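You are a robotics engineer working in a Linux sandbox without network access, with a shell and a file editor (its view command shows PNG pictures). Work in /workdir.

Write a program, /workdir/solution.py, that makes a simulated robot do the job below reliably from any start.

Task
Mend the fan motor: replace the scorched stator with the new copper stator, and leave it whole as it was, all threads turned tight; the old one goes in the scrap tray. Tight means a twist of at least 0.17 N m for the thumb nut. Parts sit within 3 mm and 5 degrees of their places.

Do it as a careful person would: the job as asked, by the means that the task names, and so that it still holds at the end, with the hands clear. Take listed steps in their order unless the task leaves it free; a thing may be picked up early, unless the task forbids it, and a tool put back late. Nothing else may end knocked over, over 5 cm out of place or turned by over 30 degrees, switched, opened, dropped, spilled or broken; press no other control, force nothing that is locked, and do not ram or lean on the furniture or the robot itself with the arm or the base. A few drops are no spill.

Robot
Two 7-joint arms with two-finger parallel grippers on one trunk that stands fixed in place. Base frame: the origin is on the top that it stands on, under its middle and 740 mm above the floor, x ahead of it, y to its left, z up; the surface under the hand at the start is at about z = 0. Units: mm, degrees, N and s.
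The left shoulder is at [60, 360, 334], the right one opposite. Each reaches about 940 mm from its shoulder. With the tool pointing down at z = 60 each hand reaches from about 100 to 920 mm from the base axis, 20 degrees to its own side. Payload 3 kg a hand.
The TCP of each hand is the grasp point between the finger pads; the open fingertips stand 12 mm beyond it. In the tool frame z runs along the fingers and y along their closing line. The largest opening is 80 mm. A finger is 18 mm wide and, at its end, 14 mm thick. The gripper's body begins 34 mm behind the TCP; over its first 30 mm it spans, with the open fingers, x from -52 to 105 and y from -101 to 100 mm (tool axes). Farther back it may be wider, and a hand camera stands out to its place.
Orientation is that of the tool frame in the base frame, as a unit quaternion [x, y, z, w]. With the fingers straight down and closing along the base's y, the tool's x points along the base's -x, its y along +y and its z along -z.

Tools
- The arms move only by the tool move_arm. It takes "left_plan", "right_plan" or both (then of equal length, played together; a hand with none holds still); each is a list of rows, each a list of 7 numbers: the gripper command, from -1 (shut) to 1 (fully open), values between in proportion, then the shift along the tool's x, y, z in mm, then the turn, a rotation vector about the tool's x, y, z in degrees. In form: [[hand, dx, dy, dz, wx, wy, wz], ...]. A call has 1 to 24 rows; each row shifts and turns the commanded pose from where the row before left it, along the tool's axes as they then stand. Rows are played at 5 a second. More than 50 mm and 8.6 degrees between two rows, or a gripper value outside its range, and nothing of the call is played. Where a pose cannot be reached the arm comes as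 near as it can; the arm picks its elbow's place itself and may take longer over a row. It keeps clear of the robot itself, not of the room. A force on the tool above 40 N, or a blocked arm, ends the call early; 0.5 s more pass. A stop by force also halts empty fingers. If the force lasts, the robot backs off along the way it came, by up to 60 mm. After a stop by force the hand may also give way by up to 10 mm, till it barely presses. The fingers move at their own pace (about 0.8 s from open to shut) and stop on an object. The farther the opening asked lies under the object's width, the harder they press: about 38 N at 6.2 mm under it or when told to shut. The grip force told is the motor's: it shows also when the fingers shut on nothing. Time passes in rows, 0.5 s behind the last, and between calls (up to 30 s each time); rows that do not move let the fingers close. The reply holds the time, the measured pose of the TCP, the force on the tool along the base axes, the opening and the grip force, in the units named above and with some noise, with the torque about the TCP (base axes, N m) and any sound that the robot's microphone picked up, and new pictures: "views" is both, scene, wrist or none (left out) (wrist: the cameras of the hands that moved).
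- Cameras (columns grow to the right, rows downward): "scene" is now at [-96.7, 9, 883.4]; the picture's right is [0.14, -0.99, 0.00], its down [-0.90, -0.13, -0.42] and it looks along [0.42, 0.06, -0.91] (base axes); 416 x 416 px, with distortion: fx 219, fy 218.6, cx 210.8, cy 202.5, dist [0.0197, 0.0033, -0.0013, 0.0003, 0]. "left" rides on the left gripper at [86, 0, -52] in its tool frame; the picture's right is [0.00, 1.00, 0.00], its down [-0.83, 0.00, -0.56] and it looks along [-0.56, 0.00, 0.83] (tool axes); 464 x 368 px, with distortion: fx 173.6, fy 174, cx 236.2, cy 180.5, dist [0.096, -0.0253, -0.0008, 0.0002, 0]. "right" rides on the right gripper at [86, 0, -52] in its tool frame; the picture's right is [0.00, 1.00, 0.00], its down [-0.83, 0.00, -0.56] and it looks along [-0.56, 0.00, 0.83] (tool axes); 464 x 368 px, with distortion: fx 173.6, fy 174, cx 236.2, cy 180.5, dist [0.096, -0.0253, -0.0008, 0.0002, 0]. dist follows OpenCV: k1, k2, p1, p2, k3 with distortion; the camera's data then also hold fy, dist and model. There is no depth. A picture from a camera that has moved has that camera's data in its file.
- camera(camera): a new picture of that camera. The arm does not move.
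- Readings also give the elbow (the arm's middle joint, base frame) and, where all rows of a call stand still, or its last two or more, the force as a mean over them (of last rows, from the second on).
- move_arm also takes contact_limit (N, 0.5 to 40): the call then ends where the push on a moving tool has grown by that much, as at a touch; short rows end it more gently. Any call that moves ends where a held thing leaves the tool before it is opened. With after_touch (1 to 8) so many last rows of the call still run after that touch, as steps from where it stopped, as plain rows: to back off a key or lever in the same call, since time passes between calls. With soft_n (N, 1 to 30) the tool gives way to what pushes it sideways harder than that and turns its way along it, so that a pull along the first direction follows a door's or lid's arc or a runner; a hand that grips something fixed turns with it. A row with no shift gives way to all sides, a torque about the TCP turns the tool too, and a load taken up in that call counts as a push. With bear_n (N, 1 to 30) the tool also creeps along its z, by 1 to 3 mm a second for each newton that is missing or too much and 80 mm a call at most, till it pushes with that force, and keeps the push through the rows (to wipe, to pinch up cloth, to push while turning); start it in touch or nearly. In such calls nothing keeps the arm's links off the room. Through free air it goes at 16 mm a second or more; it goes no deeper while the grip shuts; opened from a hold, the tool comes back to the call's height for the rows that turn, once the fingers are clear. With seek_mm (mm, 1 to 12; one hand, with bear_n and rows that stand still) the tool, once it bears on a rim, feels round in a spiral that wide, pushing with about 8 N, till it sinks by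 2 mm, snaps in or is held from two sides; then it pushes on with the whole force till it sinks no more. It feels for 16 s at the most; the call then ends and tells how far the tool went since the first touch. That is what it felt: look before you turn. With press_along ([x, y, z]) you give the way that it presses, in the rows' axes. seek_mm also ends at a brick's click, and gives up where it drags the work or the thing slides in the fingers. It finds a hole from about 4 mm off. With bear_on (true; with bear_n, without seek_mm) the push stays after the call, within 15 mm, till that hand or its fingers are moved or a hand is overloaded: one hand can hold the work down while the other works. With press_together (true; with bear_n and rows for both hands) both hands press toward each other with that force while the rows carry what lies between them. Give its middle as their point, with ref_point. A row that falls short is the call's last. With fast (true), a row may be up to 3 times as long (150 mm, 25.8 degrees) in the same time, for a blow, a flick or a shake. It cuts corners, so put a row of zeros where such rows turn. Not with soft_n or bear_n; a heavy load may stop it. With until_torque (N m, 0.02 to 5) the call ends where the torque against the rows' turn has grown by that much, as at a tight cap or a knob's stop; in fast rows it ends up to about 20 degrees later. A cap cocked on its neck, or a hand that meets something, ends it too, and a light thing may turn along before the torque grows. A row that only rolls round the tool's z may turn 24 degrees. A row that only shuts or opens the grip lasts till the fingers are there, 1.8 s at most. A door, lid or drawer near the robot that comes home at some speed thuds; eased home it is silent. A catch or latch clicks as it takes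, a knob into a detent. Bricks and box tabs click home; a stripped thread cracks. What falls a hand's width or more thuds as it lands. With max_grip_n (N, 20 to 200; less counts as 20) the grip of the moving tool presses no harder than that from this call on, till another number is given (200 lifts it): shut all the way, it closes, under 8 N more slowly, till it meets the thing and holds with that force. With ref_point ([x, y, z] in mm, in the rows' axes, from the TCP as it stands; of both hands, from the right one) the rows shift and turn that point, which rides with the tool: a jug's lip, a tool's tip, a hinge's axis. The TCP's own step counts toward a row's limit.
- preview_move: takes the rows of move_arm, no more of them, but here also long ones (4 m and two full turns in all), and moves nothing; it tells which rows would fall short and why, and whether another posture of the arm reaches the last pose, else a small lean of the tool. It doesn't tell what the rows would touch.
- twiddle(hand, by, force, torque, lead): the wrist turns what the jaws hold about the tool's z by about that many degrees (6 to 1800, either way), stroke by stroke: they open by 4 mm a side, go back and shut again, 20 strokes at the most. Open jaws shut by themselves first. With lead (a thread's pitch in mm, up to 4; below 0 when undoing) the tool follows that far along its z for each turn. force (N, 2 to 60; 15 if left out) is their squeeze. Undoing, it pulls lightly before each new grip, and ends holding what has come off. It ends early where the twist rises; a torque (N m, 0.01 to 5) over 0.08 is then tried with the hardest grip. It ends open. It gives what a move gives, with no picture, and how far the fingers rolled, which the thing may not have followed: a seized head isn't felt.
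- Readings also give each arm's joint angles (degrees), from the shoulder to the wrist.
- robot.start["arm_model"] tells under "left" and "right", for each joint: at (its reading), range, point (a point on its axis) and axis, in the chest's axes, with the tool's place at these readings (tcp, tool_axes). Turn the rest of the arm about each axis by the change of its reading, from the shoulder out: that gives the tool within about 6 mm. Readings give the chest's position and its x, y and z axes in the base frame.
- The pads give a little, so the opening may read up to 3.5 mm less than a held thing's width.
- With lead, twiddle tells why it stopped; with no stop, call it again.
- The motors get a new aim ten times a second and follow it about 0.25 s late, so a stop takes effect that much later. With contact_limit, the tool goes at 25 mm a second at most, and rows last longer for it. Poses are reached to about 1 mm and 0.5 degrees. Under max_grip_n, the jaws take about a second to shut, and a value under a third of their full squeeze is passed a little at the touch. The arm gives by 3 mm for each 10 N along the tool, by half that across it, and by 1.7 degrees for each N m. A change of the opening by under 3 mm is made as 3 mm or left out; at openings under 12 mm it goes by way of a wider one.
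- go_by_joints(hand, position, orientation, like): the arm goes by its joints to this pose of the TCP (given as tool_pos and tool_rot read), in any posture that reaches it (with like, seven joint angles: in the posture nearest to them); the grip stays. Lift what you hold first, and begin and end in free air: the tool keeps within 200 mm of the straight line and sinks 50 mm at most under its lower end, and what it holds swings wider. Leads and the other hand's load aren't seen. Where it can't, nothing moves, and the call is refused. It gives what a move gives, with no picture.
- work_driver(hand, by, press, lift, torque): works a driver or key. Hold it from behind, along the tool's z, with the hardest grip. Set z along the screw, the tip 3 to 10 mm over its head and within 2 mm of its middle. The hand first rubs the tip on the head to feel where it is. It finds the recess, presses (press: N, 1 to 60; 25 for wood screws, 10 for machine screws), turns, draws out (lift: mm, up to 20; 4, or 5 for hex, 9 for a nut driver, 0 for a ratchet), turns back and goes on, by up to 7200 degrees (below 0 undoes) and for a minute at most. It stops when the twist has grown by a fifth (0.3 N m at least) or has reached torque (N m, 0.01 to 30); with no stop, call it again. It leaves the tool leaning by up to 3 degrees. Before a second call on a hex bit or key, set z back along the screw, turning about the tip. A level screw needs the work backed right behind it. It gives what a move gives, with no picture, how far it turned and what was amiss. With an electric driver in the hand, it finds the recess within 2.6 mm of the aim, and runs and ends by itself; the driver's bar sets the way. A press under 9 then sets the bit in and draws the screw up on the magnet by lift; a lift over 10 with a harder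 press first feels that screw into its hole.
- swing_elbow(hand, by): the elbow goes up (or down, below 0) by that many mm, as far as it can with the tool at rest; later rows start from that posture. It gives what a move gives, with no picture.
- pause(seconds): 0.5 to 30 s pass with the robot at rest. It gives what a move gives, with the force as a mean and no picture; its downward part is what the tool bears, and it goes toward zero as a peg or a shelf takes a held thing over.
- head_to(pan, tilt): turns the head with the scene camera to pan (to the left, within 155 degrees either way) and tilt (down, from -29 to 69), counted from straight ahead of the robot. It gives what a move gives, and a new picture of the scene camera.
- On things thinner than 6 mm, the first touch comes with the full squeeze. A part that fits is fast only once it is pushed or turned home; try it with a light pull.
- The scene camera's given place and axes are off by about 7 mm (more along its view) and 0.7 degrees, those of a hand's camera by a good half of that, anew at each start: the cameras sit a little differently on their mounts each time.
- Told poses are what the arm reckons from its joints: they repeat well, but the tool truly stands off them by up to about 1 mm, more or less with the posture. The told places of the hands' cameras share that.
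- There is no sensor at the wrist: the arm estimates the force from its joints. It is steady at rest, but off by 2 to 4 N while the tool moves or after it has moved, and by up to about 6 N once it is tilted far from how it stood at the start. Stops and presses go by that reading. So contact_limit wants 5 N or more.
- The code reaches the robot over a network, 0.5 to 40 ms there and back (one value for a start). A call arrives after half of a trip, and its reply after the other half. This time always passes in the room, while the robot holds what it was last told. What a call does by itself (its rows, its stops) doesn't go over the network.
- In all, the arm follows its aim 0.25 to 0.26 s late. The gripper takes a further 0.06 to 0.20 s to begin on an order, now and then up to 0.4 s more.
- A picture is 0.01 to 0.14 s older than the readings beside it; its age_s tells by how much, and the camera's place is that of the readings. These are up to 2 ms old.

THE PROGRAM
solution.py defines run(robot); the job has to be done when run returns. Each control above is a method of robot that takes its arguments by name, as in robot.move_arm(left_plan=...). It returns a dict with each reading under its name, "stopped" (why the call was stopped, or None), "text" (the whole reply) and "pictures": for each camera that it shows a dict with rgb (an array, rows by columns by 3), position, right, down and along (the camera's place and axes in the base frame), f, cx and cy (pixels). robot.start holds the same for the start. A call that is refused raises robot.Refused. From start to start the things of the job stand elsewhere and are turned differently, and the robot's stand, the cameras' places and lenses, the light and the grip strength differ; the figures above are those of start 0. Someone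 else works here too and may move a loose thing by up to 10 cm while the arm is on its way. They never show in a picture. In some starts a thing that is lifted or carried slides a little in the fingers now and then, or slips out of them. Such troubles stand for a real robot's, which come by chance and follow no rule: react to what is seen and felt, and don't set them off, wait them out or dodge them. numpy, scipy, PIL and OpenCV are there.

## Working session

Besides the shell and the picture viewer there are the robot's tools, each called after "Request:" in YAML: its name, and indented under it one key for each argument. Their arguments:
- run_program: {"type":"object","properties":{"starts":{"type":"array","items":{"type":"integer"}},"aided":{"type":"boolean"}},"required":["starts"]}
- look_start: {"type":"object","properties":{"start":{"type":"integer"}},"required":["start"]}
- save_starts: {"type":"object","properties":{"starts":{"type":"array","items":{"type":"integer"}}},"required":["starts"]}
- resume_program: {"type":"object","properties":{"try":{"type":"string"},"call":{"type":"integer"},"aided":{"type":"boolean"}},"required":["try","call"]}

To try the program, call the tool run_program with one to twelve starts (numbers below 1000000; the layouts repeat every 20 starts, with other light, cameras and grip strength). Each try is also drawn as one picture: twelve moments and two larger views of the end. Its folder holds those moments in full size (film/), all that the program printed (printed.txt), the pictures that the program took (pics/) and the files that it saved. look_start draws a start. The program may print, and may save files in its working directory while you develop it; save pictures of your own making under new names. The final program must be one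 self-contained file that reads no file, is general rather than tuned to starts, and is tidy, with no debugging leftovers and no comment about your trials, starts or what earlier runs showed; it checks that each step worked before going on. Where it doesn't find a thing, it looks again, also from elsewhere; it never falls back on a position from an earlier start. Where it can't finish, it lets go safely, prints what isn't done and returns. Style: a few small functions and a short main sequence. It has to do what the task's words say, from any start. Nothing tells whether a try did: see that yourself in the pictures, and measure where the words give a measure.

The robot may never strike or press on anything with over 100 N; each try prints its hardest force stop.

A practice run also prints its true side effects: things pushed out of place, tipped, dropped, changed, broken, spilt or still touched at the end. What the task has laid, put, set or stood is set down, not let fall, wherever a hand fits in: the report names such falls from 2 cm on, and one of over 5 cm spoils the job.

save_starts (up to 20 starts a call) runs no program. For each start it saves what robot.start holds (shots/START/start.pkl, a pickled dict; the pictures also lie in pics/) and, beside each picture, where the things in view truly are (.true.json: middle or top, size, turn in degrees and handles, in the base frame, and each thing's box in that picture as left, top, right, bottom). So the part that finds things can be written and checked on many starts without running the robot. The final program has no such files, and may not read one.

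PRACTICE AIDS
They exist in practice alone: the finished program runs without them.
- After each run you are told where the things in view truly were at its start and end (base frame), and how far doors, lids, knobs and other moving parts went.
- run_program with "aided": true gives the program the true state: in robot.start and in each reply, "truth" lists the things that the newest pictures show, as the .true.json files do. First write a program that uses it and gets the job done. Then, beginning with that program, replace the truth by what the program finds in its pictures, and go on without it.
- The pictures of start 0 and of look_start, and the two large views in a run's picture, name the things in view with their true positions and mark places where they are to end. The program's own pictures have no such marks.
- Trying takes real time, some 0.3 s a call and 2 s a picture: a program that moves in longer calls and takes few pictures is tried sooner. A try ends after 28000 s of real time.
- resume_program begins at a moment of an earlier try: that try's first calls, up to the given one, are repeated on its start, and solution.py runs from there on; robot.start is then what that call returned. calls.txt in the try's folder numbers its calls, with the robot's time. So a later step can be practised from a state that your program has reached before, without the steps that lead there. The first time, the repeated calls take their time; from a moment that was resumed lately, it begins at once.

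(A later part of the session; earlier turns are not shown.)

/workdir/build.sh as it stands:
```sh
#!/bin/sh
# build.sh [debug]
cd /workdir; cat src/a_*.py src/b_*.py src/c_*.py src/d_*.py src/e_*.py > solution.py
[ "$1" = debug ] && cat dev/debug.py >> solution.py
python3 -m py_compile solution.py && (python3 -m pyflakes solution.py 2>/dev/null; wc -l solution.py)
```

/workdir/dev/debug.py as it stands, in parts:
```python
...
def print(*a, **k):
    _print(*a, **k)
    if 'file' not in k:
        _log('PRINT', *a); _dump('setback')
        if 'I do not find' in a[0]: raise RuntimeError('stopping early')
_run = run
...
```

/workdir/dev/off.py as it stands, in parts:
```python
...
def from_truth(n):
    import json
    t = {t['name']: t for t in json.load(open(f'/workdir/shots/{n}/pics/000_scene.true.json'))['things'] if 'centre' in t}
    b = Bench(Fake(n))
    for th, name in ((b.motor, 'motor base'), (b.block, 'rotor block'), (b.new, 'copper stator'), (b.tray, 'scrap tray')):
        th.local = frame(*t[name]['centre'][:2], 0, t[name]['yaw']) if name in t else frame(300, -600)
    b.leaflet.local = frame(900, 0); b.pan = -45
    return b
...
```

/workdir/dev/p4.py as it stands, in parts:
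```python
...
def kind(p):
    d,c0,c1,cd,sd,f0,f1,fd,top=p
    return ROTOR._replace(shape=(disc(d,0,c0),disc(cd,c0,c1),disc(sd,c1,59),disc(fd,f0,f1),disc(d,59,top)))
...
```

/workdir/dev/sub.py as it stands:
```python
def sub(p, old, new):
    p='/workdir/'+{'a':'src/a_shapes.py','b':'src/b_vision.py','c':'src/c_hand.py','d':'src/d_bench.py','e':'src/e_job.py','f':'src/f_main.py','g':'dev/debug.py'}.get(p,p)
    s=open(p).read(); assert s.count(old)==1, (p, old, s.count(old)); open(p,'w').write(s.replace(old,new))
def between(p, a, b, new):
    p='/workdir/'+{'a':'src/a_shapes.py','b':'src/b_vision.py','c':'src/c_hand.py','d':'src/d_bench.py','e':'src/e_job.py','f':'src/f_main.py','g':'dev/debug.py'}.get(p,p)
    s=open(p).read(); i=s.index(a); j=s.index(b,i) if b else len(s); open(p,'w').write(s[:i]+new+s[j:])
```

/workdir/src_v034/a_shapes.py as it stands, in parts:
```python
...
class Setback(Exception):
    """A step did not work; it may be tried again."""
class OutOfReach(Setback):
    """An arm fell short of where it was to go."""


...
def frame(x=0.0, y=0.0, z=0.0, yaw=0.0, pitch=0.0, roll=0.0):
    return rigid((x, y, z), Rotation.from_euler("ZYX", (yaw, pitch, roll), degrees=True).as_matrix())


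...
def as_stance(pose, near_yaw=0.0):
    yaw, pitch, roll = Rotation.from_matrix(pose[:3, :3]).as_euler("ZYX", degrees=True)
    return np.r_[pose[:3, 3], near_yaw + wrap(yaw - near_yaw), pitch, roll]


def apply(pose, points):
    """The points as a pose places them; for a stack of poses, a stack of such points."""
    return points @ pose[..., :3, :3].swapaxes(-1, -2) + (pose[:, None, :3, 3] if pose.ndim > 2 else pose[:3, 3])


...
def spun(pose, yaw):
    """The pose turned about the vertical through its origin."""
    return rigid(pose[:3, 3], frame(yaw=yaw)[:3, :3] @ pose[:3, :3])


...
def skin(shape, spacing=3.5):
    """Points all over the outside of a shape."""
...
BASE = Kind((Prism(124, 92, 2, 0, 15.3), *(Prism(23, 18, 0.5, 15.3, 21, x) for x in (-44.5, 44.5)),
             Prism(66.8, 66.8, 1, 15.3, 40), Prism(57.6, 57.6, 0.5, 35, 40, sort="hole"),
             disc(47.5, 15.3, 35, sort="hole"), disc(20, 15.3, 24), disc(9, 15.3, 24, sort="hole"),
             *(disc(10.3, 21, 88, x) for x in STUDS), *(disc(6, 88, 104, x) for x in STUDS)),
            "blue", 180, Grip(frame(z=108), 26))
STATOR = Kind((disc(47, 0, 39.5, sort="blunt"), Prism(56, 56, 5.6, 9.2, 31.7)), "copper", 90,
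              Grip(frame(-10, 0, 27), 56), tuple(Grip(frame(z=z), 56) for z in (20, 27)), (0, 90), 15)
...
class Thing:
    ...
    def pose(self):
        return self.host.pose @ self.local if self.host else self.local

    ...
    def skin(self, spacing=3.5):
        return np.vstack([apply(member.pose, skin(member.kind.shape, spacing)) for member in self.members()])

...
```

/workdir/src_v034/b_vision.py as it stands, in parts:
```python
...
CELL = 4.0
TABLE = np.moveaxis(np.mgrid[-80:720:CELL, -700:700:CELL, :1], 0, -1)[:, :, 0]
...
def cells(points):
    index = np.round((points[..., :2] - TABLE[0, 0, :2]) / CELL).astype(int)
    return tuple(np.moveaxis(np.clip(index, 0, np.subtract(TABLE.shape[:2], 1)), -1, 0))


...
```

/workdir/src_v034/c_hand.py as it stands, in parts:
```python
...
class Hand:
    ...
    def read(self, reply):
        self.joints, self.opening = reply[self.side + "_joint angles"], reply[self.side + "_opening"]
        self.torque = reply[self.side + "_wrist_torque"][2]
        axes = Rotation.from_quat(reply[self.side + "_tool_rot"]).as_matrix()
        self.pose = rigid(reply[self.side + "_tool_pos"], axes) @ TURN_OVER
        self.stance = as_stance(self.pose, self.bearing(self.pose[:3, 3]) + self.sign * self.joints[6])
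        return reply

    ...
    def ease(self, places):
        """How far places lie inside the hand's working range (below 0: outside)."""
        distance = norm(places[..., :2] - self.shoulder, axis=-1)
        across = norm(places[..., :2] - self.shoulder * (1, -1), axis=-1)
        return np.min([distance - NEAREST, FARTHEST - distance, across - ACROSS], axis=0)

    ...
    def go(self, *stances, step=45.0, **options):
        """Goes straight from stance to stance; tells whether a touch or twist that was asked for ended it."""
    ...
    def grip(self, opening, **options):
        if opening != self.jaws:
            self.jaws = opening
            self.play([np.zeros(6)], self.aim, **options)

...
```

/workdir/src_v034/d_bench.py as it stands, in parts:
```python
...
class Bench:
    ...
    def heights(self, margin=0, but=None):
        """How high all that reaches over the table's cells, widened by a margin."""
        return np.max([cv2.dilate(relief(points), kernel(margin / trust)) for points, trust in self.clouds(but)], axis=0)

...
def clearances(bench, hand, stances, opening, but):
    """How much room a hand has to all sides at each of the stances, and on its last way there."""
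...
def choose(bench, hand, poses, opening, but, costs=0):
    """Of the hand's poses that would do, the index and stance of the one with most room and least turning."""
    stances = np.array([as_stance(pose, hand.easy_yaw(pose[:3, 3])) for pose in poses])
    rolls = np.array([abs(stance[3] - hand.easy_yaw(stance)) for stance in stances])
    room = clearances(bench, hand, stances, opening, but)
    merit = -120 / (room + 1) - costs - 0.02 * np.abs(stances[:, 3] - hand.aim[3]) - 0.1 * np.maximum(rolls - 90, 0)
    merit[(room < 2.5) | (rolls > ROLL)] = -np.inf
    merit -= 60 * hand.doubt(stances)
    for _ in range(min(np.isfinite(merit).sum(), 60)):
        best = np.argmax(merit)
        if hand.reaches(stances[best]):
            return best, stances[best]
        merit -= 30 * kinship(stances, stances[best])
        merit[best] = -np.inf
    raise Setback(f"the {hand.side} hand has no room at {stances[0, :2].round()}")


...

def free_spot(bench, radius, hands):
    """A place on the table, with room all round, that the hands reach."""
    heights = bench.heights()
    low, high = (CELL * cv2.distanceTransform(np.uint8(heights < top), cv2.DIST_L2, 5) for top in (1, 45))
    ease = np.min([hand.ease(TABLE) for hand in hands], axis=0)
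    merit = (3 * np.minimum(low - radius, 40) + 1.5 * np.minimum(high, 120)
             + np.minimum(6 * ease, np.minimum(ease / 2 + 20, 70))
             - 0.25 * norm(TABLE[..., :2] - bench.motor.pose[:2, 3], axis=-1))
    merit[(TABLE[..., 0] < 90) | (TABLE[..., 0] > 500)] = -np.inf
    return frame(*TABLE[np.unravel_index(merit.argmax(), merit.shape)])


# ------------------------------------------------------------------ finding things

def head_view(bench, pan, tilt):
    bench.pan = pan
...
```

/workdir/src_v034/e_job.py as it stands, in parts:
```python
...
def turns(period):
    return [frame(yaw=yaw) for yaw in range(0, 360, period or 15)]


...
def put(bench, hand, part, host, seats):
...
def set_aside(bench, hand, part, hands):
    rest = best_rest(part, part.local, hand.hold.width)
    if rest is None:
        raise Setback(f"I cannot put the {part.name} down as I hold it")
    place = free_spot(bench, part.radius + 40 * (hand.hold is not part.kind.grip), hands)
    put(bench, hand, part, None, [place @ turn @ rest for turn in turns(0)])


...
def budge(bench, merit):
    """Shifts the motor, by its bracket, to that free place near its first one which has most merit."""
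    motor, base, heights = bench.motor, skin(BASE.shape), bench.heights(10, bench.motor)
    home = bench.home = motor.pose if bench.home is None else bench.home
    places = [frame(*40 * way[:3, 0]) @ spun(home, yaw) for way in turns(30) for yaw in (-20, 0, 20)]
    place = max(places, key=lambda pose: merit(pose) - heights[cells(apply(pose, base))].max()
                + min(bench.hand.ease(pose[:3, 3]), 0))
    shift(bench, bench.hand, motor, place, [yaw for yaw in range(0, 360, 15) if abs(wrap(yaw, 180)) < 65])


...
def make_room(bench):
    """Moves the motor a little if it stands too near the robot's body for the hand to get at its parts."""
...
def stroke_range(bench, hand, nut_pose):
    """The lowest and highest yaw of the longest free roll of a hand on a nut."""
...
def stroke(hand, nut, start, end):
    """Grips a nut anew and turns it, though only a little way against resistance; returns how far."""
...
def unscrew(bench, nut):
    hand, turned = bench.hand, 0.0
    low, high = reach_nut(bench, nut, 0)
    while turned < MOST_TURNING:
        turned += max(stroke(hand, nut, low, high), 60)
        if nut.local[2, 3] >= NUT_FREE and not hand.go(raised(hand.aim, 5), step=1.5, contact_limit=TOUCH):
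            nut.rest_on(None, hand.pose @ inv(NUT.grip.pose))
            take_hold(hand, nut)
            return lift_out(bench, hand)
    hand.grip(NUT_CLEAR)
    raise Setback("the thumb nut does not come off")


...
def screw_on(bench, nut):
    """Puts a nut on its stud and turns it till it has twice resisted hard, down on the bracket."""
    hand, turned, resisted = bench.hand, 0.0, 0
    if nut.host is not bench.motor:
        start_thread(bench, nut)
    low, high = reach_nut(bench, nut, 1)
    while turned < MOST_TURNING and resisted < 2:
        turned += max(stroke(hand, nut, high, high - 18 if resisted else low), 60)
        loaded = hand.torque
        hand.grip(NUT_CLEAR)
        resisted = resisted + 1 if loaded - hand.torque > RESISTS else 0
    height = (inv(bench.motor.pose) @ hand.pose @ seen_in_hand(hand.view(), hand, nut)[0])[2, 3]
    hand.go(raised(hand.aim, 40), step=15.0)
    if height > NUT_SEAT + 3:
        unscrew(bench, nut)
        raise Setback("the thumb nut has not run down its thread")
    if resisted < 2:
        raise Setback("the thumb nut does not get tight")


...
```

```bash
cd /workdir && for r in 026 030 032 033; do echo == $r; grep -v '   \. ' runs/${r}_start19/log.txt | grep  'range\|spot motor' | cut -c1-130 | head -7; done; cat > dev/t60.py <<'E'
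exec(open('/workdir/dev/off.py').read())
import itertools
for n in range(20):
    b = from_truth(n)
    b.hands.sort(key=lambda hand: -min(hand.ease(t.pose[:3, 3]) for t in (b.motor, b.block)))
    b.pan = -45 if b.motor.pose[1,3]>0 else 45
    hand=b.hand
    def room(pose):
        stances = [as_stance(pose @ turn @ b.old.local @ STATOR.grip.pose) for turn in turns(180)]
        return clearances(b, hand, stances, 80.0, b.motor).max()
    def strokes(pose):
        out=[]
        for nut in b.nuts:
            try: lo,hi=stroke_range(b,hand,pose@nut.local); out.append(int(hi-lo))
            except Setback: out.append(0)
        return out
    print(n, hand.side, as_stance(b.motor.pose)[[0,1,3]], 'room %.0f'%room(b.motor.pose), strokes(b.motor.pose), 'ease %.0f'%hand.ease(b.motor.pose[:3,3]))
    if room(b.motor.pose)<30:
        home=b.motor.pose; heights=b.heights(10,b.motor); base=skin(BASE.shape)
        for way in range(0,360,30):
            print('  ',way, [(yaw, int(room(p)), strokes(p), int(hand.ease(p[:3,3])), int(heights[cells(apply(p,base))].max())) for yaw in (-20,-10,0,10,20) for p in [frame(*40*frame(yaw=way)[:3,0])@spun(home,yaw)]])
E
python3 dev/t60.py
```

```text
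== 026
== 030
  57.4 #27 spot motor True [0.78] [ 46.6 166.5  -0.3 -18.8] err [-0.4 -0.5 -0.3] yaw 0.2 tilt 0
  97.4 #46 spot motor True [0.62] [ 46.4 166.8  -1.  -18.8] err [-0.6 -0.2 -1. ] yaw 0.2 tilt 0
 102.7 #50 spot motor True [0.61] [ 46.4 167.3  -0.8 -18.9] err [-0.6  0.3 -0.8] yaw 0.1 tilt 0
 121.8 #58 spot motor True [0.13 0.64] [ 55.3 145.   -0.4   0.6] err [-0.7 -1.  -0.4] yaw -0.4 tilt 0
 126.0 #61 spot motor True [0.68] [ 55.8 145.1  -0.    1.1] err [-0.2 -0.9 -0. ] yaw 0.1 tilt 0
 130.0 #64 spot motor True [0.63] [ 55.4 145.2  -0.4   1.4] err [-0.6 -0.8 -0.4] yaw 0.4 tilt 0
 139.1 #70 spot motor True [0.69] [ 66.5 132.3  -0.1   1.1] err [-0.5 -0.7 -0.1] yaw 0.1 tilt 0
== 032
  60.8 #31 spot motor True [0.84] [ 46.4 166.3   0.  -18.8] err [-0.6 -0.7  0. ] yaw 0.2 tilt 0
  99.6 #50 spot motor True [0.66] [ 46.9 166.8  -0.7 -19.1] err [-0.1 -0.2 -0.7] yaw -0.1 tilt 0
 103.6 #53 spot motor True [0.64] [ 47.3 167.   -0.7 -18.9] err [ 0.3  0.  -0.7] yaw 0.1 tilt 0
 113.8 #59 spot motor True [0.5  0.62] [ 46.1 127.   -0.7  -6.6] err [ 0.1  0.  -0.7] yaw -0.6 tilt 0
 113.8 #59 range [202. 282.]
 126.0 #67 spot motor True [0.76] [ 45.6 126.3  -0.3  -6.6] err [-0.4 -0.7 -0.3] yaw -0.6 tilt 0
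 130.0 #70 spot motor True [0.65] [ 45.7 126.3   0.2  -6.5] err [-0.3 -0.7  0.2] yaw -0.5 tilt 0
== 033
  62.4 #31 spot motor True [0.82] [ 46.6 166.4  -0.  -18.7] err [-0.4 -0.6 -0. ] yaw 0.3 tilt 0
 103.0 #49 spot motor True [0.72] [ 46.5 166.2  -0.2 -18.8] err [-0.5 -0.8 -0.2] yaw 0.2 tilt 0
 107.3 #52 spot motor True [0.7] [ 46.7 166.5  -0.7 -18.9] err [-0.3 -0.5 -0.7] yaw 0.1 tilt 0
 118.1 #58 spot motor True [0.49 0.75] [ 44.7 126.   -0.4  -6.2] err [-0.3 -1.  -0.4] yaw -0.2 tilt 0
 118.1 #58 range [202. 282.]
 128.5 #66 spot motor True [0.77] [ 44.8 125.9  -0.4  -6. ] err [-0.2 -1.1 -0.4] yaw 0.0 tilt 0
 132.5 #69 spot motor True [0.65] [ 44.7 125.9  -0.4  -6. ] err [-0.3 -1.1 -0.4] yaw 0.0 tilt 0
0 right [ 255.  141. -132.] room 36 [235, 235] ease 93
1 right [325. -93. -94.] room 36 [235, 235] ease 81
2 right [329.  26. -60.] room 36 [235, 235] ease 175
3 right [ 328.   31. -117.] room 36 [235, 235] ease 179
4 right [ 350.   82. -113.] room 36 [235, 235] ease 202
5 right [150.  51. -80.] room 36 [235, 235] ease 122
6 right [321. 120. -59.] room 36 [235, 235] ease 155
7 right [ 188.  139. -115.] room 36 [235, 235] ease 55
8 right [180.  77. -97.] room 36 [235, 235] ease 107
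9 right [326. -10. -86.] room 36 [235, 235] ease 145
10 right [ 166.   67. -113.] room 36 [234, 235] ease 112
11 right [ 310.  105. -103.] room 36 [235, 235] ease 157
12 right [357.  27. -81.] room 36 [235, 235] ease 193
13 right [ 247.  115. -148.] room 36 [235, 235] ease 108
14 right [154. 110. -64.] room 36 [235, 235] ease 67
15 right [ 200.   91. -140.] room 36 [235, 235] ease 103
16 right [372.  55. -39.] room 36 [235, 235] ease 224
17 right [ 317.   25. -149.] room 36 [235, 235] ease 168
18 right [229. 136. -65.] room 36 [235, 235] ease 81
19 right [ 47. 167. -19.] room 0 [100, 235] ease -7
   0 [(-20, 36, [70, 235], -5, 0), (-10, 36, [75, 235], -5, 0), (0, 36, [85, 235], -5, 0), (10, 0, [100, 235], -5, 0), (20, 0, [115, 234], -5, 0)]
   30 [(-20, 36, [0, 234], -25, 460), (-10, 0, [0, 235], -25, 0), (0, 0, [30, 130], -25, 0), (10, 0, [75, 115], -25, 0), (20, 0, [85, 99], -25, 0)]
   60 [(-20, 0, [0, 115], -41, 460), (-10, 0, [0, 100], -41, 460), (0, 0, [0, 95], -41, 460), (10, 0, [0, 80], -41, 0), (20, 0, [70, 70], -41, 0)]
   90 [(-20, 0, [0, 100], -46, 460), (-10, 0, [0, 85], -46, 460), (0, 0, [0, 80], -46, 460), (10, 0, [0, 70], -46, 0), (20, 0, [70, 0], -46, 0)]
   120 [(-20, 0, [0, 105], -38, 460), (-10, 0, [0, 90], -38, 0), (0, 0, [60, 80], -38, 0), (10, 0, [75, 70], -38, 0), (20, 0, [90, 0], -38, 0)]
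   150 [(-20, 0, [70, 235], -20, 0), (-10, 0, [80, 115], -20, 0), (0, 0, [90, 100], -20, 0), (10, 0, [110, 90], -20, 0), (20, 0, [55, 80], -20, 0)]
   180 [(-20, 0, [100, 120], 0, 0), (-10, 0, [60, 235], 0, 0), (0, 0, [45, 235], 0, 0), (10, 0, [84, 135], 0, 0), (20, 0, [80, 110], 0, 0)]
   210 [(-20, 0, [40, 95], 18, 0), (-10, 0, [90, 110], 18, 0), (0, 0, [80, 210], 18, 0), (10, 0, [75, 235], 18, 0), (20, 29, [70, 235], 18, 0)]
   240 [(-20, 0, [95, 94], 30, 0), (-10, 0, [85, 109], 30, 0), (0, 0, [79, 210], 30, 0), (10, 0, [75, 234], 30, 0), (20, 29, [0, 235], 30, 0)]
   270 [(-20, 0, [105, 115], 33, 0), (-10, 0, [95, 235], 33, 0), (0, 0, [85, 235], 33, 0), (10, 36, [80, 235], 33, 0), (20, 36, [50, 235], 33, 0)]
   300 [(-20, 36, [125, 235], 27, 0), (-10, 36, [80, 234], 27, 0), (0, 36, [105, 235], 27, 0), (10, 36, [94, 235], 27, 0), (20, 36, [90, 235], 27, 0)]
   330 [(-20, 36, [95, 235], 14, 0), (-10, 36, [105, 235], 14, 0), (0, 36, [125, 235], 14, 0), (10, 36, [175, 235], 14, 0), (20, 36, [115, 234], 14, 0)]
```

```bash
cd /workdir && grep -n 'PRINT' runs/034_start15/log.txt | cut -c1-140; tail -22 runs/034_start15/log.txt | cut -c1-250; grep 'preview' runs/034_start15/log.txt | tail -8 | cut -c1-260
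```

```text
118: 185.4 #98 PRINT Trying again: the thumb nut slipped out of the fingers.
202: 372.2 #168 PRINT Trying again: the thumb nut slipped out of the fingers.
376: 676.2 #323 PRINT Trying again: the bracket slipped out of the fingers.
430: 803.4 #369 PRINT Trying again: the right hand has no room at [316. 344.].
438: 803.4 #376 PRINT Trying again: the right hand has no room at [316. 344.].
446: 803.4 #383 PRINT Trying again: the right hand has no room at [316. 344.].
454: 803.4 #390 PRINT Giving up: the right hand has no room at [316. 344.]. Not done: take the bracket off; stand the rotor in its block; sc
 803.4 #384    . preview row 3, 4 (row 3: the arm is stretched; short by 33.0 mm and 42.0 degrees; no clear posture reaches the last pose from here)
 803.4 #385    . preview row 2, 3, 4 (row 2: the arm would meet the robot's body; short by 106.0 mm and 62.0 degrees; no clear posture reaches the last pose from here)
 803.4 #386    . preview row 3, 4 (row 3: the arm is stretched; short by 35.0 mm and 44.0 degrees; no clear posture reaches the last pose from here)
 803.4 #387    . preview row 1, 2, 3, 4 (row 1: the arm would meet the robot's body; short by 14.0 mm and 9.0 degrees; no clear posture reaches the last pose from here)
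 803.4 #388    . preview row 3, 4 (row 3: the arm is stretched; short by 34.0 mm and 43.0 degrees; no clear posture reaches the last pose from here)
 803.4 #389    . preview row 3, 4 (row 3: the arm is stretched; short by 33.0 mm and 42.0 degrees; no clear posture reaches the last pose from here)
 803.4 #390    . preview row 3, 4 (row 3: the arm is stretched; short by 33.0 mm and 42.0 degrees; no clear posture reaches the last pose from here)
 803.4 #390 PRINT Giving up: the right hand has no room at [316. 344.]. Not done: take the bracket off; stand the rotor in its block; scrap the scorched stator; fit the new stator; fit the rotor; fit the collar; fit the bracket; screw a thumb nut on 
 803.4 #391    . preview row 3, 4 (row 3: the arm is stretched; short by 33.0 mm and 42.0 degrees; no clear posture reaches the last pose from here)
 803.4 #392    . preview row 2, 3, 4 (row 2: the arm would meet the robot's body; short by 106.0 mm and 62.0 degrees; no clear posture reaches the last pose from here)
 803.4 #393    . preview row 3, 4 (row 3: the arm is stretched; short by 35.0 mm and 44.0 degrees; no clear posture reaches the last pose from here)
 803.4 #394    . preview row 1, 2, 3, 4 (row 1: the arm would meet the robot's body; short by 14.0 mm and 9.0 degrees; no clear posture reaches the last pose from here)
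 803.4 #395    . preview row 3, 4 (row 3: the arm is stretched; short by 34.0 mm and 43.0 degrees; no clear posture reaches the last pose from here)
 803.4 #396    . preview row 3, 4 (row 3: the arm is stretched; short by 33.0 mm and 42.0 degrees; no clear posture reaches the last pose from here)
 803.4 #397    . preview row 3, 4 (row 3: the arm is stretched; short by 33.0 mm and 42.0 degrees; no clear posture reaches the last pose from here)
 806.3 #398    . r move 5 {'contact_limit': 7.0} [171.1, 241.4, 24.3, 150.4, -25.0, 0.0] o 25.0 F [-2.0, -7.3, 0.3] Tz -0.21 q [72, 39, 5, 112, 46, 29, -115] 
 807.3 #399    . r move 1  [171.3, 241.0, 24.7, 150.4, -25.0, -0.1] o 37.1 F [-3.0, -3.4, 1.4] Tz -0.27 q [72, 39, 5, 112, 46, 29, -115] 
 809.5 #400    . r move 7  [170.4, 241.1, 149.5, 150.3, -25.0, 0.0] o 37.1 F [-3.6, -2.7, 2.4] Tz -0.39 q [74, 23, 1, 116, 38, 39, -105] 
 814.9 #401    . r move 24  [268.5, -0.5, 241.9, 104.7, -0.1, -0.2] o 37.1 F [-1.4, -1.8, 0.1] Tz 0.0 q [76, -16, -17, 150, -6, 45, -39] 
 816.8 #402    . r move 7  [267.6, -0.7, 400.5, 104.7, -0.1, -0.2] o 37.1 F [-2.0, -1.5, -0.5] Tz -0.16 q [76, -26, -14, 134, -6, 71, -38] 
 819.9 #403    . r go_b 0 {'hand': 'right'} [468.4, -469.1, 744.2, 30.3, -0.1, -0.0] o 37.1 F [-1.5, -3.2, 0.2] Tz -0.01 q [54, 0, -68, 52, 0, 127, -45] 
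 819.9 #403 END cpu 262
 803.4 #390    . preview row 3, 4 (row 3: the arm is stretched; short by 33.0 mm and 42.0 degrees; no clear posture reaches the last pose from here)
 803.4 #391    . preview row 3, 4 (row 3: the arm is stretched; short by 33.0 mm and 42.0 degrees; no clear posture reaches the last pose from here)
 803.4 #392    . preview row 2, 3, 4 (row 2: the arm would meet the robot's body; short by 106.0 mm and 62.0 degrees; no clear posture reaches the last pose from here)
 803.4 #393    . preview row 3, 4 (row 3: the arm is stretched; short by 35.0 mm and 44.0 degrees; no clear posture reaches the last pose from here)
 803.4 #394    . preview row 1, 2, 3, 4 (row 1: the arm would meet the robot's body; short by 14.0 mm and 9.0 degrees; no clear posture reaches the last pose from here)
 803.4 #395    . preview row 3, 4 (row 3: the arm is stretched; short by 34.0 mm and 43.0 degrees; no clear posture reaches the last pose from here)
 803.4 #396    . preview row 3, 4 (row 3: the arm is stretched; short by 33.0 mm and 42.0 degrees; no clear posture reaches the last pose from here)
 803.4 #397    . preview row 3, 4 (row 3: the arm is stretched; short by 33.0 mm and 42.0 degrees; no clear posture reaches the last pose from here)
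```

```bash
cd /workdir && ls runs/034_start15 runs/034_start15/film | head -40; sed -n '400,429p' runs/034_start15/log.txt | grep -v preview | cut -c1-200
```

```text
runs/034_start15:
calls.txt
film
film.png
loc25_0119.pkl
loc25_0152.pkl
loc25_0204.pkl
loc25_0353.pkl
loc70_0119.pkl
loc70_0152.pkl
loc70_0188.pkl
loc70_0341.pkl
log.txt
pics
printed.txt
setback_0098.pkl
setback_0168.pkl
setback_0323.pkl
setback_0369.pkl
setback_0376.pkl
setback_0383.pkl
setback_0390.pkl
solution.py

runs/034_start15/film:
00_0s.png
01_23s.png
02_62s.png
03_87s.png
04_110s.png
05_158s.png
06_198s.png
07_303s.png
08_399s.png
09_526s.png
10_742s.png
11_820s.png
 743.4 #343    . r move 3  [204.0, 201.5, 189.6, 6.8, -0.0, 0.2] o 79.9 F [-1.1, -3.2, -0.2] Tz -0.09 q [78, 15, -2, 120, 1, 43, 68] 
 744.1 #344    . r move 1 {'views': 'wrist'} [204.1, 201.6, 189.8, 6.8, -0.0, 0.2] o 79.9 F [-1.1, -3.2, -0.1] Tz -0.09 q [78, 15, -2, 120, 1, 43, 68] 
 747.8 #345    . r move 15  [208.8, 241.7, 190.0, 97.1, 0.2, -0.2] o 79.9 F [-0.4, -1.4, 0.0] Tz 0.05 q [67, 22, 9, 110, -5, 47, -17] 
 748.5 #346    . r move 1 {'views': 'wrist'} [208.8, 241.7, 190.0, 97.0, 0.2, -0.2] o 79.9 F [-0.4, -1.4, 0.1] Tz 0.05 q [67, 22, 9, 110, -5, 47, -17] 
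 752.3 #347    . r move 15  [173.6, 197.4, 190.6, -172.8, -0.3, -0.0] o 79.9 F [-1.1, -4.1, 0.2] Tz 0.07 q [55, 15, 23, 122, -8, 43, -103] 
 753.1 #348    . r move 1 {'views': 'wrist'} [173.6, 197.5, 190.6, -172.9, -0.3, -0.0] o 79.9 F [-1.0, -4.0, 0.2] Tz 0.07 q [55, 15, 23, 122, -8, 43, -103] 
 756.0 #349    . r move 11  [181.7, 184.7, 189.7, -112.8, 0.2, 0.1] o 79.9 F [-1.5, -2.6, 0.7] Tz -0.09 q [46, 14, 31, 124, -11, 43, -161] 
 756.7 #350    . r move 1  [181.4, 184.6, 219.9, -112.8, 0.3, 0.2] o 79.9 F [-0.9, -2.4, -0.4] Tz -0.1 q [44, 11, 33, 123, -9, 46, -163] 
 758.2 #351    . r go_b 0 {'hand': 'right'} [181.5, 184.7, 220.2, -112.8, 0.1, -0.1] o 79.9 F [-0.4, -1.5, 0.0] Tz 0.02 q [73, 9, 3, 123, 0, 46, -169] 
 759.2 #352    . r move 2  [182.8, 185.2, 189.8, -112.8, 0.0, 0.0] o 79.9 F [-1.2, -2.4, 2.2] Tz 0.08 q [73, 12, 3, 124, -1, 42, -168] 
 759.9 #353    . r move 1 {'views': 'wrist'} [182.6, 185.0, 189.8, -112.8, 0.0, 0.0] o 79.9 F [-1.3, -2.4, 2.3] Tz 0.08 q [73, 12, 3, 124, -1, 42, -168] 
 759.9 #353 locate bracket 8 25 None [125.5, 267.1, 18.5, 60.1, -0.0, 90.0] fit 0.44 err [ 5.5 -3.  -4.5] yaw 0.1 tilt 107
 759.9 #353 FOUND bracket None [-65.0, -161.0, 18.0] tilt 90 fit 0.44 err [ 5.5 -3.  -4.5] yaw 0.1 tilt 107
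 791.1 #355    . r move 1  [182.6, 185.0, 189.8, -112.8, 0.0, 0.0] o 40.0 F [-1.3, -2.3, 2.2] Tz 0.07 q [73, 12, 3, 124, -1, 42, -168] 
 796.3 #356    . r move 22  [180.2, 236.0, 56.1, 149.8, -25.1, 0.1] o 40.0 F [-3.6, -2.6, 0.7] Tz -0.3 q [72, 34, 3, 114, 45, 32, -114] 
 797.6 #357    . r move 4 {'contact_limit': 7.0} [180.3, 236.1, 43.9, 149.8, -25.1, 0.1] o 40.0 F [-3.9, -1.3, 1.3] Tz -0.04 q [72, 36, 3, 113, 46, 31, -114] 
 800.0 #358    . r move 9 {'contact_limit': 7.0} [170.8, 241.1, 21.2, 149.8, -25.1, 0.1] o 40.0 F [-2.1, -4.0, 0.8] Tz -0.12 q [72, 39, 5, 112, 46, 29, -115] 
 800.7 #359    . r move 1  [170.8, 241.0, 21.3, 149.8, -25.1, 0.1] o 40.0 F [-2.1, -4.0, 0.8] Tz -0.12 q [72, 39, 5, 112, 46, 29, -115] 
 801.7 #360    . r move 1 {'max_grip_n': 200} [170.8, 241.1, 21.4, 150.3, -25.1, -0.0] o 25.0 F [-3.0, -3.9, 1.1] Tz -0.16 q [72, 39, 5, 112, 46, 29, -115] 
 801.7 #360 ODD bracket 26 [171.0, 241.0, 21.0, 150.0, -25.0, -0.0] o 25.0 rest 6
 802.4 #361    . r move 1 {'views': 'wrist'} [170.8, 241.1, 21.4, 150.3, -25.1, -0.0] o 25.0 F [-3.0, -3.8, 1.2] Tz -0.15 q [72, 39, 5, 112, 46, 29, -115] 
 802.4 #361 inhand bracket fit 0.29 seen [ 45.    0.3 -25.6 -90.    0.   62.5] kept [ 46.1  -0.  -24.8 -90.   -0.   65. ] err [ 5.5 -3.1 -4.6] yaw 0.3 tilt 106
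 803.4 #362    . r move 2  [172.1, 240.0, 32.3, 150.3, -24.9, 0.3] o 25.0 F [-1.9, -7.6, -1.2] Tz -0.2 q [72, 38, 4, 112, 45, 30, -114] 
```

View /workdir/runs/034_start15/film.png

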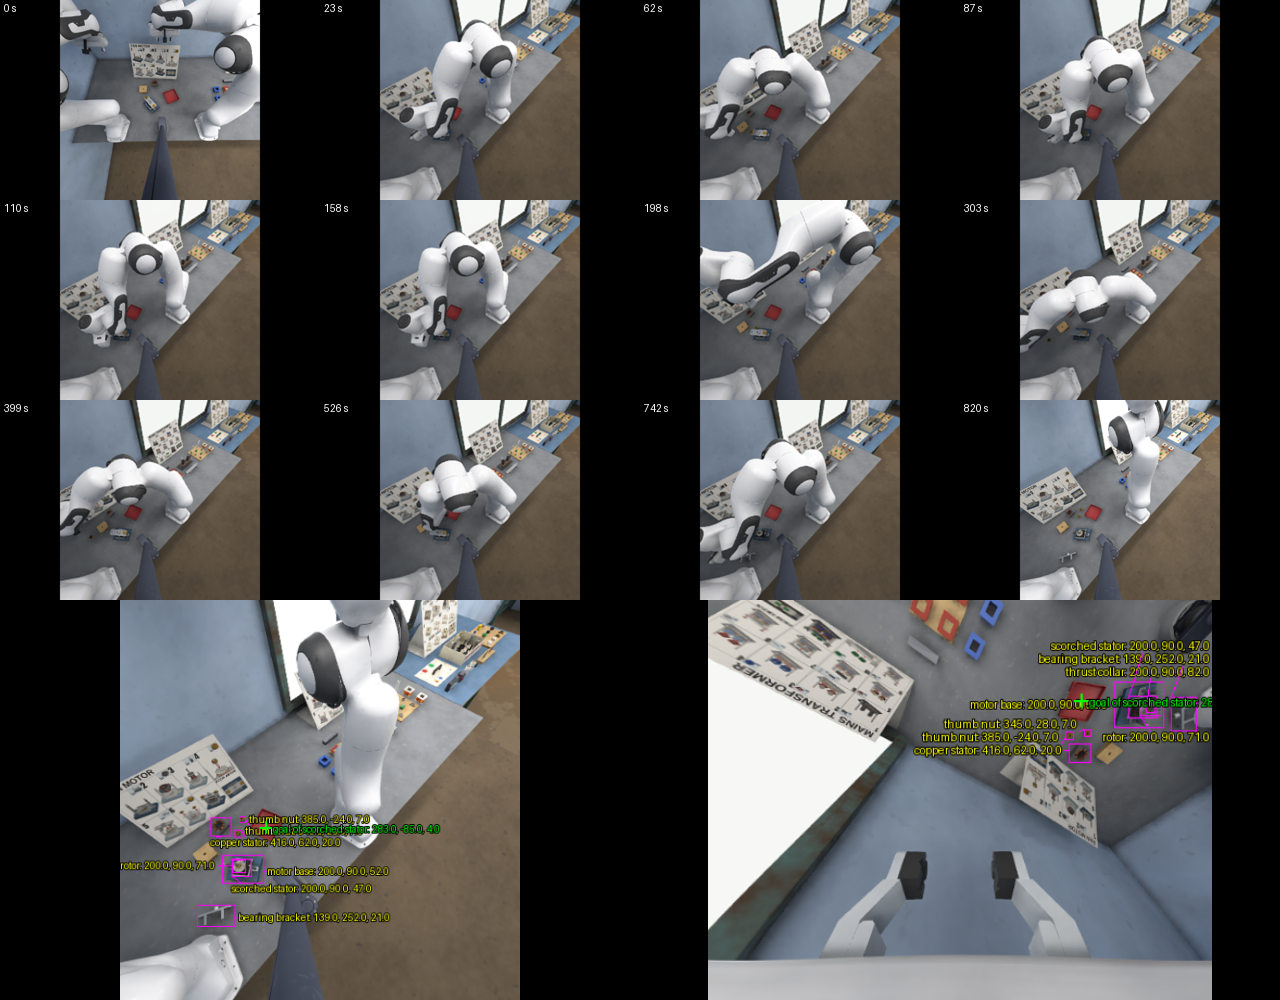

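```bash
cd /workdir && tail -40 runs/034_start14/log.txt | grep -v preview | cut -c1-220; cat runs/034_start14/printed.txt | cut -c1-150 | tail -8
```

```text
1421.8 #657 PRINT Trying again: the right hand has no room at [317. 348.].
1421.8 #663 PRINT Trying again: the right hand has no room at [317. 348.].
1421.8 #669 PRINT Trying again: the right hand has no room at [317. 348.].
1421.8 #675 PRINT Giving up: the right hand has no room at [317. 348.]. Not done: fit the bracket; screw a thumb nut on tight; screw a thumb nut on tight.
1423.6 #682    . r move 5 {'contact_limit': 7.0} [329.4, 323.7, 26.6, 120.2, -18.5, -0.0] o 25.5 F [-0.3, -0.9, 1.8] Tz 0.15 q [62, 53, 6, 86, 20, 30, -71] 
1424.5 #683    . r move 1  [329.5, 323.7, 26.7, 120.2, -18.5, -0.0] o 37.4 F [-0.5, -1.4, 2.5] Tz 0.2 q [62, 53, 6, 86, 20, 30, -71] 
1426.5 #684    . r move 7  [329.2, 323.3, 149.8, 120.2, -18.5, -0.0] o 37.4 F [-0.3, -2.2, 1.0] Tz 0.03 q [63, 40, 4, 90, 19, 40, -68] 
1431.8 #685    . r move 24  [270.3, 0.4, 150.8, 105.0, -0.0, 0.2] o 37.4 F [0.6, -2.0, 2.2] Tz 0.1 q [63, -2, -3, 153, 0, 29, -45] 
1434.5 #686    . r move 11  [270.3, 0.2, 401.3, 104.8, -0.0, 0.2] o 37.4 F [0.6, -1.2, -2.6] Tz 0.09 q [65, -25, -5, 134, -2, 71, -43] 
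1437.5 #687    . r go_b 0 {'hand': 'right'} [467.7, -469.5, 744.3, 30.1, 0.0, -0.1] o 37.4 F [-0.2, 0.0, 0.8] Tz 0.21 q [49, 0, -64, 52, 0, 128, -45] 
1437.5 #687 END cpu 455
Trying again: the rotor slipped out of the fingers.
Trying again: the scorched stator is not where it was.
Trying again: the bracket slipped out of the fingers.
Trying again: the right hand has no room at [317. 348.].
Trying again: the right hand has no room at [317. 348.].
Trying again: the right hand has no room at [317. 348.].
Giving up: the right hand has no room at [317. 348.]. Not done: fit the bracket; screw a thumb nut on tight; screw a thumb nut on tight.
```

```bash
cd /workdir && cat > /tmp/p1.py <<'E'
import sys; sys.path.insert(0,'/workdir/dev')
from sub import *
sub('d', '''    raise Setback(f"the {hand.side} hand has no room at''', '''    raise OutOfReach(f"the {hand.side} hand has no room at''')
sub('a', '''    """An arm fell short of where it was to go."""''', '''    """An arm cannot get to where it is to go."""''')
between('d', 'def free_spot(', '\n\n# ------------------------------------------------------------------ finding things', '''def free_spots(bench, radius, hands):
    """Places on the table, with room all round, that the hands reach; the best first."""
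    heights = bench.heights()
    low, high = (CELL * cv2.distanceTransform(np.uint8(heights < top), cv2.DIST_L2, 5) for top in (1, 45))
    ease = np.min([hand.ease(TABLE) for hand in hands], axis=0)
    merit = (3 * np.minimum(low - radius, 40) + 1.5 * np.minimum(high, 120)
             + np.minimum(6 * ease, np.minimum(ease / 2 + 20, 70))
             - 0.25 * norm(TABLE[..., :2] - bench.motor.pose[:2, 3], axis=-1))
    merit[(TABLE[..., 0] < 90) | (TABLE[..., 0] > 500)] = -np.inf
    for _ in range(6):
        place = TABLE[np.unravel_index(merit.argmax(), merit.shape)]
        yield frame(*place)
        merit[norm(TABLE - place, axis=-1) < 90] = -np.inf
''')
sub('e', '''    place = free_spot(bench, part.radius + 40 * (hand.hold is not part.kind.grip), hands)
    put(bench, hand, part, None, [place @ turn @ rest for turn in turns(0)])
''', '''    for place in free_spots(bench, part.radius + 40 * (hand.hold is not part.kind.grip), hands):
        with suppress(OutOfReach):
            return put(bench, hand, part, None, [place @ turn @ rest for turn in turns(0)])
    raise Setback(f"I find no place for the {part.name}")
''')
E
python3 /tmp/p1.py; grep -n "free_spot\b" src/*.py dev/debug.py dev/x30.py; cat dev/x30.py
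```

```text
# ---- practice only: opens the fingers now and then during a carry, to try the recovery
import random
_rnd = random.Random(); _D = dict(left=None, count=0, hand=None)
def _armed(r, hand, part):
    _D['left'], _D['hand'] = None, hand
    if hand.hold is part.kind.grip and _D['count'] < MOST and _rnd.random() < ODDS.get(part.name, 0) and part not in _D:
        _D['left'] = _rnd.uniform(*FAR); _D[part] = 1
_wrap('take_hold', _armed)
class _Dropper:
    def __init__(s, r): s._r = r; s.start = r.start; s.Refused = r.Refused
    def __getattr__(s, name): return getattr(s._r, name)
    def move_arm(s, **kw):
        hand = _D['hand']; key = hand and hand.side + '_plan'
        if _D['left'] is None or not hand.riders or key not in kw or len(kw) > 1: return s._r.move_arm(**kw)
        plan = kw[key]
        for k, row in enumerate(plan):
            _D['left'] -= norm(row[1:4])
            if _D['left'] < 0:
                _D['left'] = None; _D['count'] += 1; g = min(hand.hold.width + 14, 80) / 40 - 1
                _log('INJECT', hand.riders[0].name)
                first = plan[:k] + [[g] + r[1:] for r in plan[k:k + 3]]
                s._r.move_arm(**{key: first}); s._r.move_arm(**{key: [[g] + [0] * 6]})
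                return dict(s._r.move_arm(**{key: [[-1] + [0] * 6]}), stopped='practice drop')
        return s._r.move_arm(**kw)
_job = _run
def _run(robot):
    _rnd.seed(int(abs(robot.start['left_tool_pos'][0]) * 977 + abs(robot.start['right_joint angles'][0]) * 131) + SALT)
    _job(_Dropper(robot))
```

```bash
cd /workdir && cat > /tmp/p2.py <<'E'
import sys; sys.path.insert(0,'/workdir/dev')
from sub import *
sub('e', '''            return put(bench, hand, part, None, [place @ turn @ rest for turn in turns(0)])
''', '''            put(bench, hand, part, None, [place @ turn @ rest for turn in turns(0)])
        if part.host is not hand:
            return
''')
sub('e', '''    places = [frame(*40 * way[:3, 0]) @ spun(home, yaw) for way in turns(30) for yaw in (-20, 0, 20)]
    place = max(places, key=lambda pose: merit(pose) - heights[cells(apply(pose, base))].max()
                + min(bench.hand.ease(pose[:3, 3]), 0))
''', '''    places = [frame(*38 * way[:3, 0]) @ spun(home, yaw) for yaw in (0, -12, 12) for way in turns(30)]
    place = max(places, key=lambda pose: merit(pose) - heights[cells(apply(pose, base))].max()
                + min(bench.hand.ease(pose[:3, 3]), 0) - abs(as_stance(inv(home) @ pose)[3]))
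''')
sub('e', "turned += max(stroke(hand, nut, low, high), 60)", "turned += max(stroke(hand, nut, low, high), 25)")
sub('e', "turned += max(stroke(hand, nut, high, high - 18 if resisted else low), 60)", "turned += max(stroke(hand, nut, high, high - 18 if resisted else low), 25)")
E
python3 /tmp/p2.py; cat > dev/t61.py <<'E'
exec(open('/workdir/dev/off.py').read())
b = from_truth(19); b.hands.sort(key=lambda hand: -min(hand.ease(t.pose[:3, 3]) for t in (b.motor, b.block))); b.pan=-45
def employ(bench, hand): return hand
def shift(bench, hand, thing, place, yaws):
    thing.local = place
    print(as_stance(place), [np.ptp(stroke_range(b, hand, n.pose)) for n in b.nuts])
p0 = b.motor.local
for dx,dy,dyaw in [(0,0,0),(-1,0,0),(1,1,0),(0,-1,.5),(-1,-1,-.5),(10,0,0),(0,10,0),(0,0,20),(0,0,-20), (10,10,40)]:
    b.motor.local = frame(dx,dy)@spun(p0,dyaw); b.home=None
    print((dx,dy,dyaw), end=' '); make_room(b); print()
E
python3 dev/t61.py
```

```text
(0, 0, 0) [ 66.  134.1   0.  -19.    0.    0. ] [np.float64(105.0), np.float64(235.0)]

(-1, 0, 0) [ 65.  134.1   0.  -19.    0.    0. ] [np.float64(105.00000000000003), np.float64(235.0)]

(1, 1, 0) [ 67.  135.1   0.  -19.    0.    0. ] [np.float64(105.0), np.float64(235.0)]

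(0, -1, 0.5) [ 66.  133.1   0.  -18.5   0.    0. ] [np.float64(104.99999999999997), np.float64(235.0)]

(-1, -1, -0.5) [ 65.  133.1   0.  -19.5   0.    0. ] [np.float64(105.0), np.float64(235.0)]

(10, 0, 0) [ 57. 129.   0. -19.   0.   0.] [np.float64(95.0), np.float64(235.0)]

(0, 10, 0) [ 47. 139.   0. -19.   0.   0.] [np.float64(94.99999999999997), np.float64(234.99999999999997)]

(0, 0, 20) [ 47. 129.   0.   1.   0.   0.] [np.float64(70.0), np.float64(235.0)]

(0, 0, -20) 
(10, 10, 40) [ 57. 139.   0.  21.   0.   0.] [np.float64(70.0), np.float64(235.0)]
```

```bash
cd /workdir && sed -i "s/if 'I do not find' in a\[0\]: raise/if 'I do not find' in a[0] and 'SALT' in globals(): raise/" dev/debug.py && ./build.sh debug
```

```text
1706 solution.py
```

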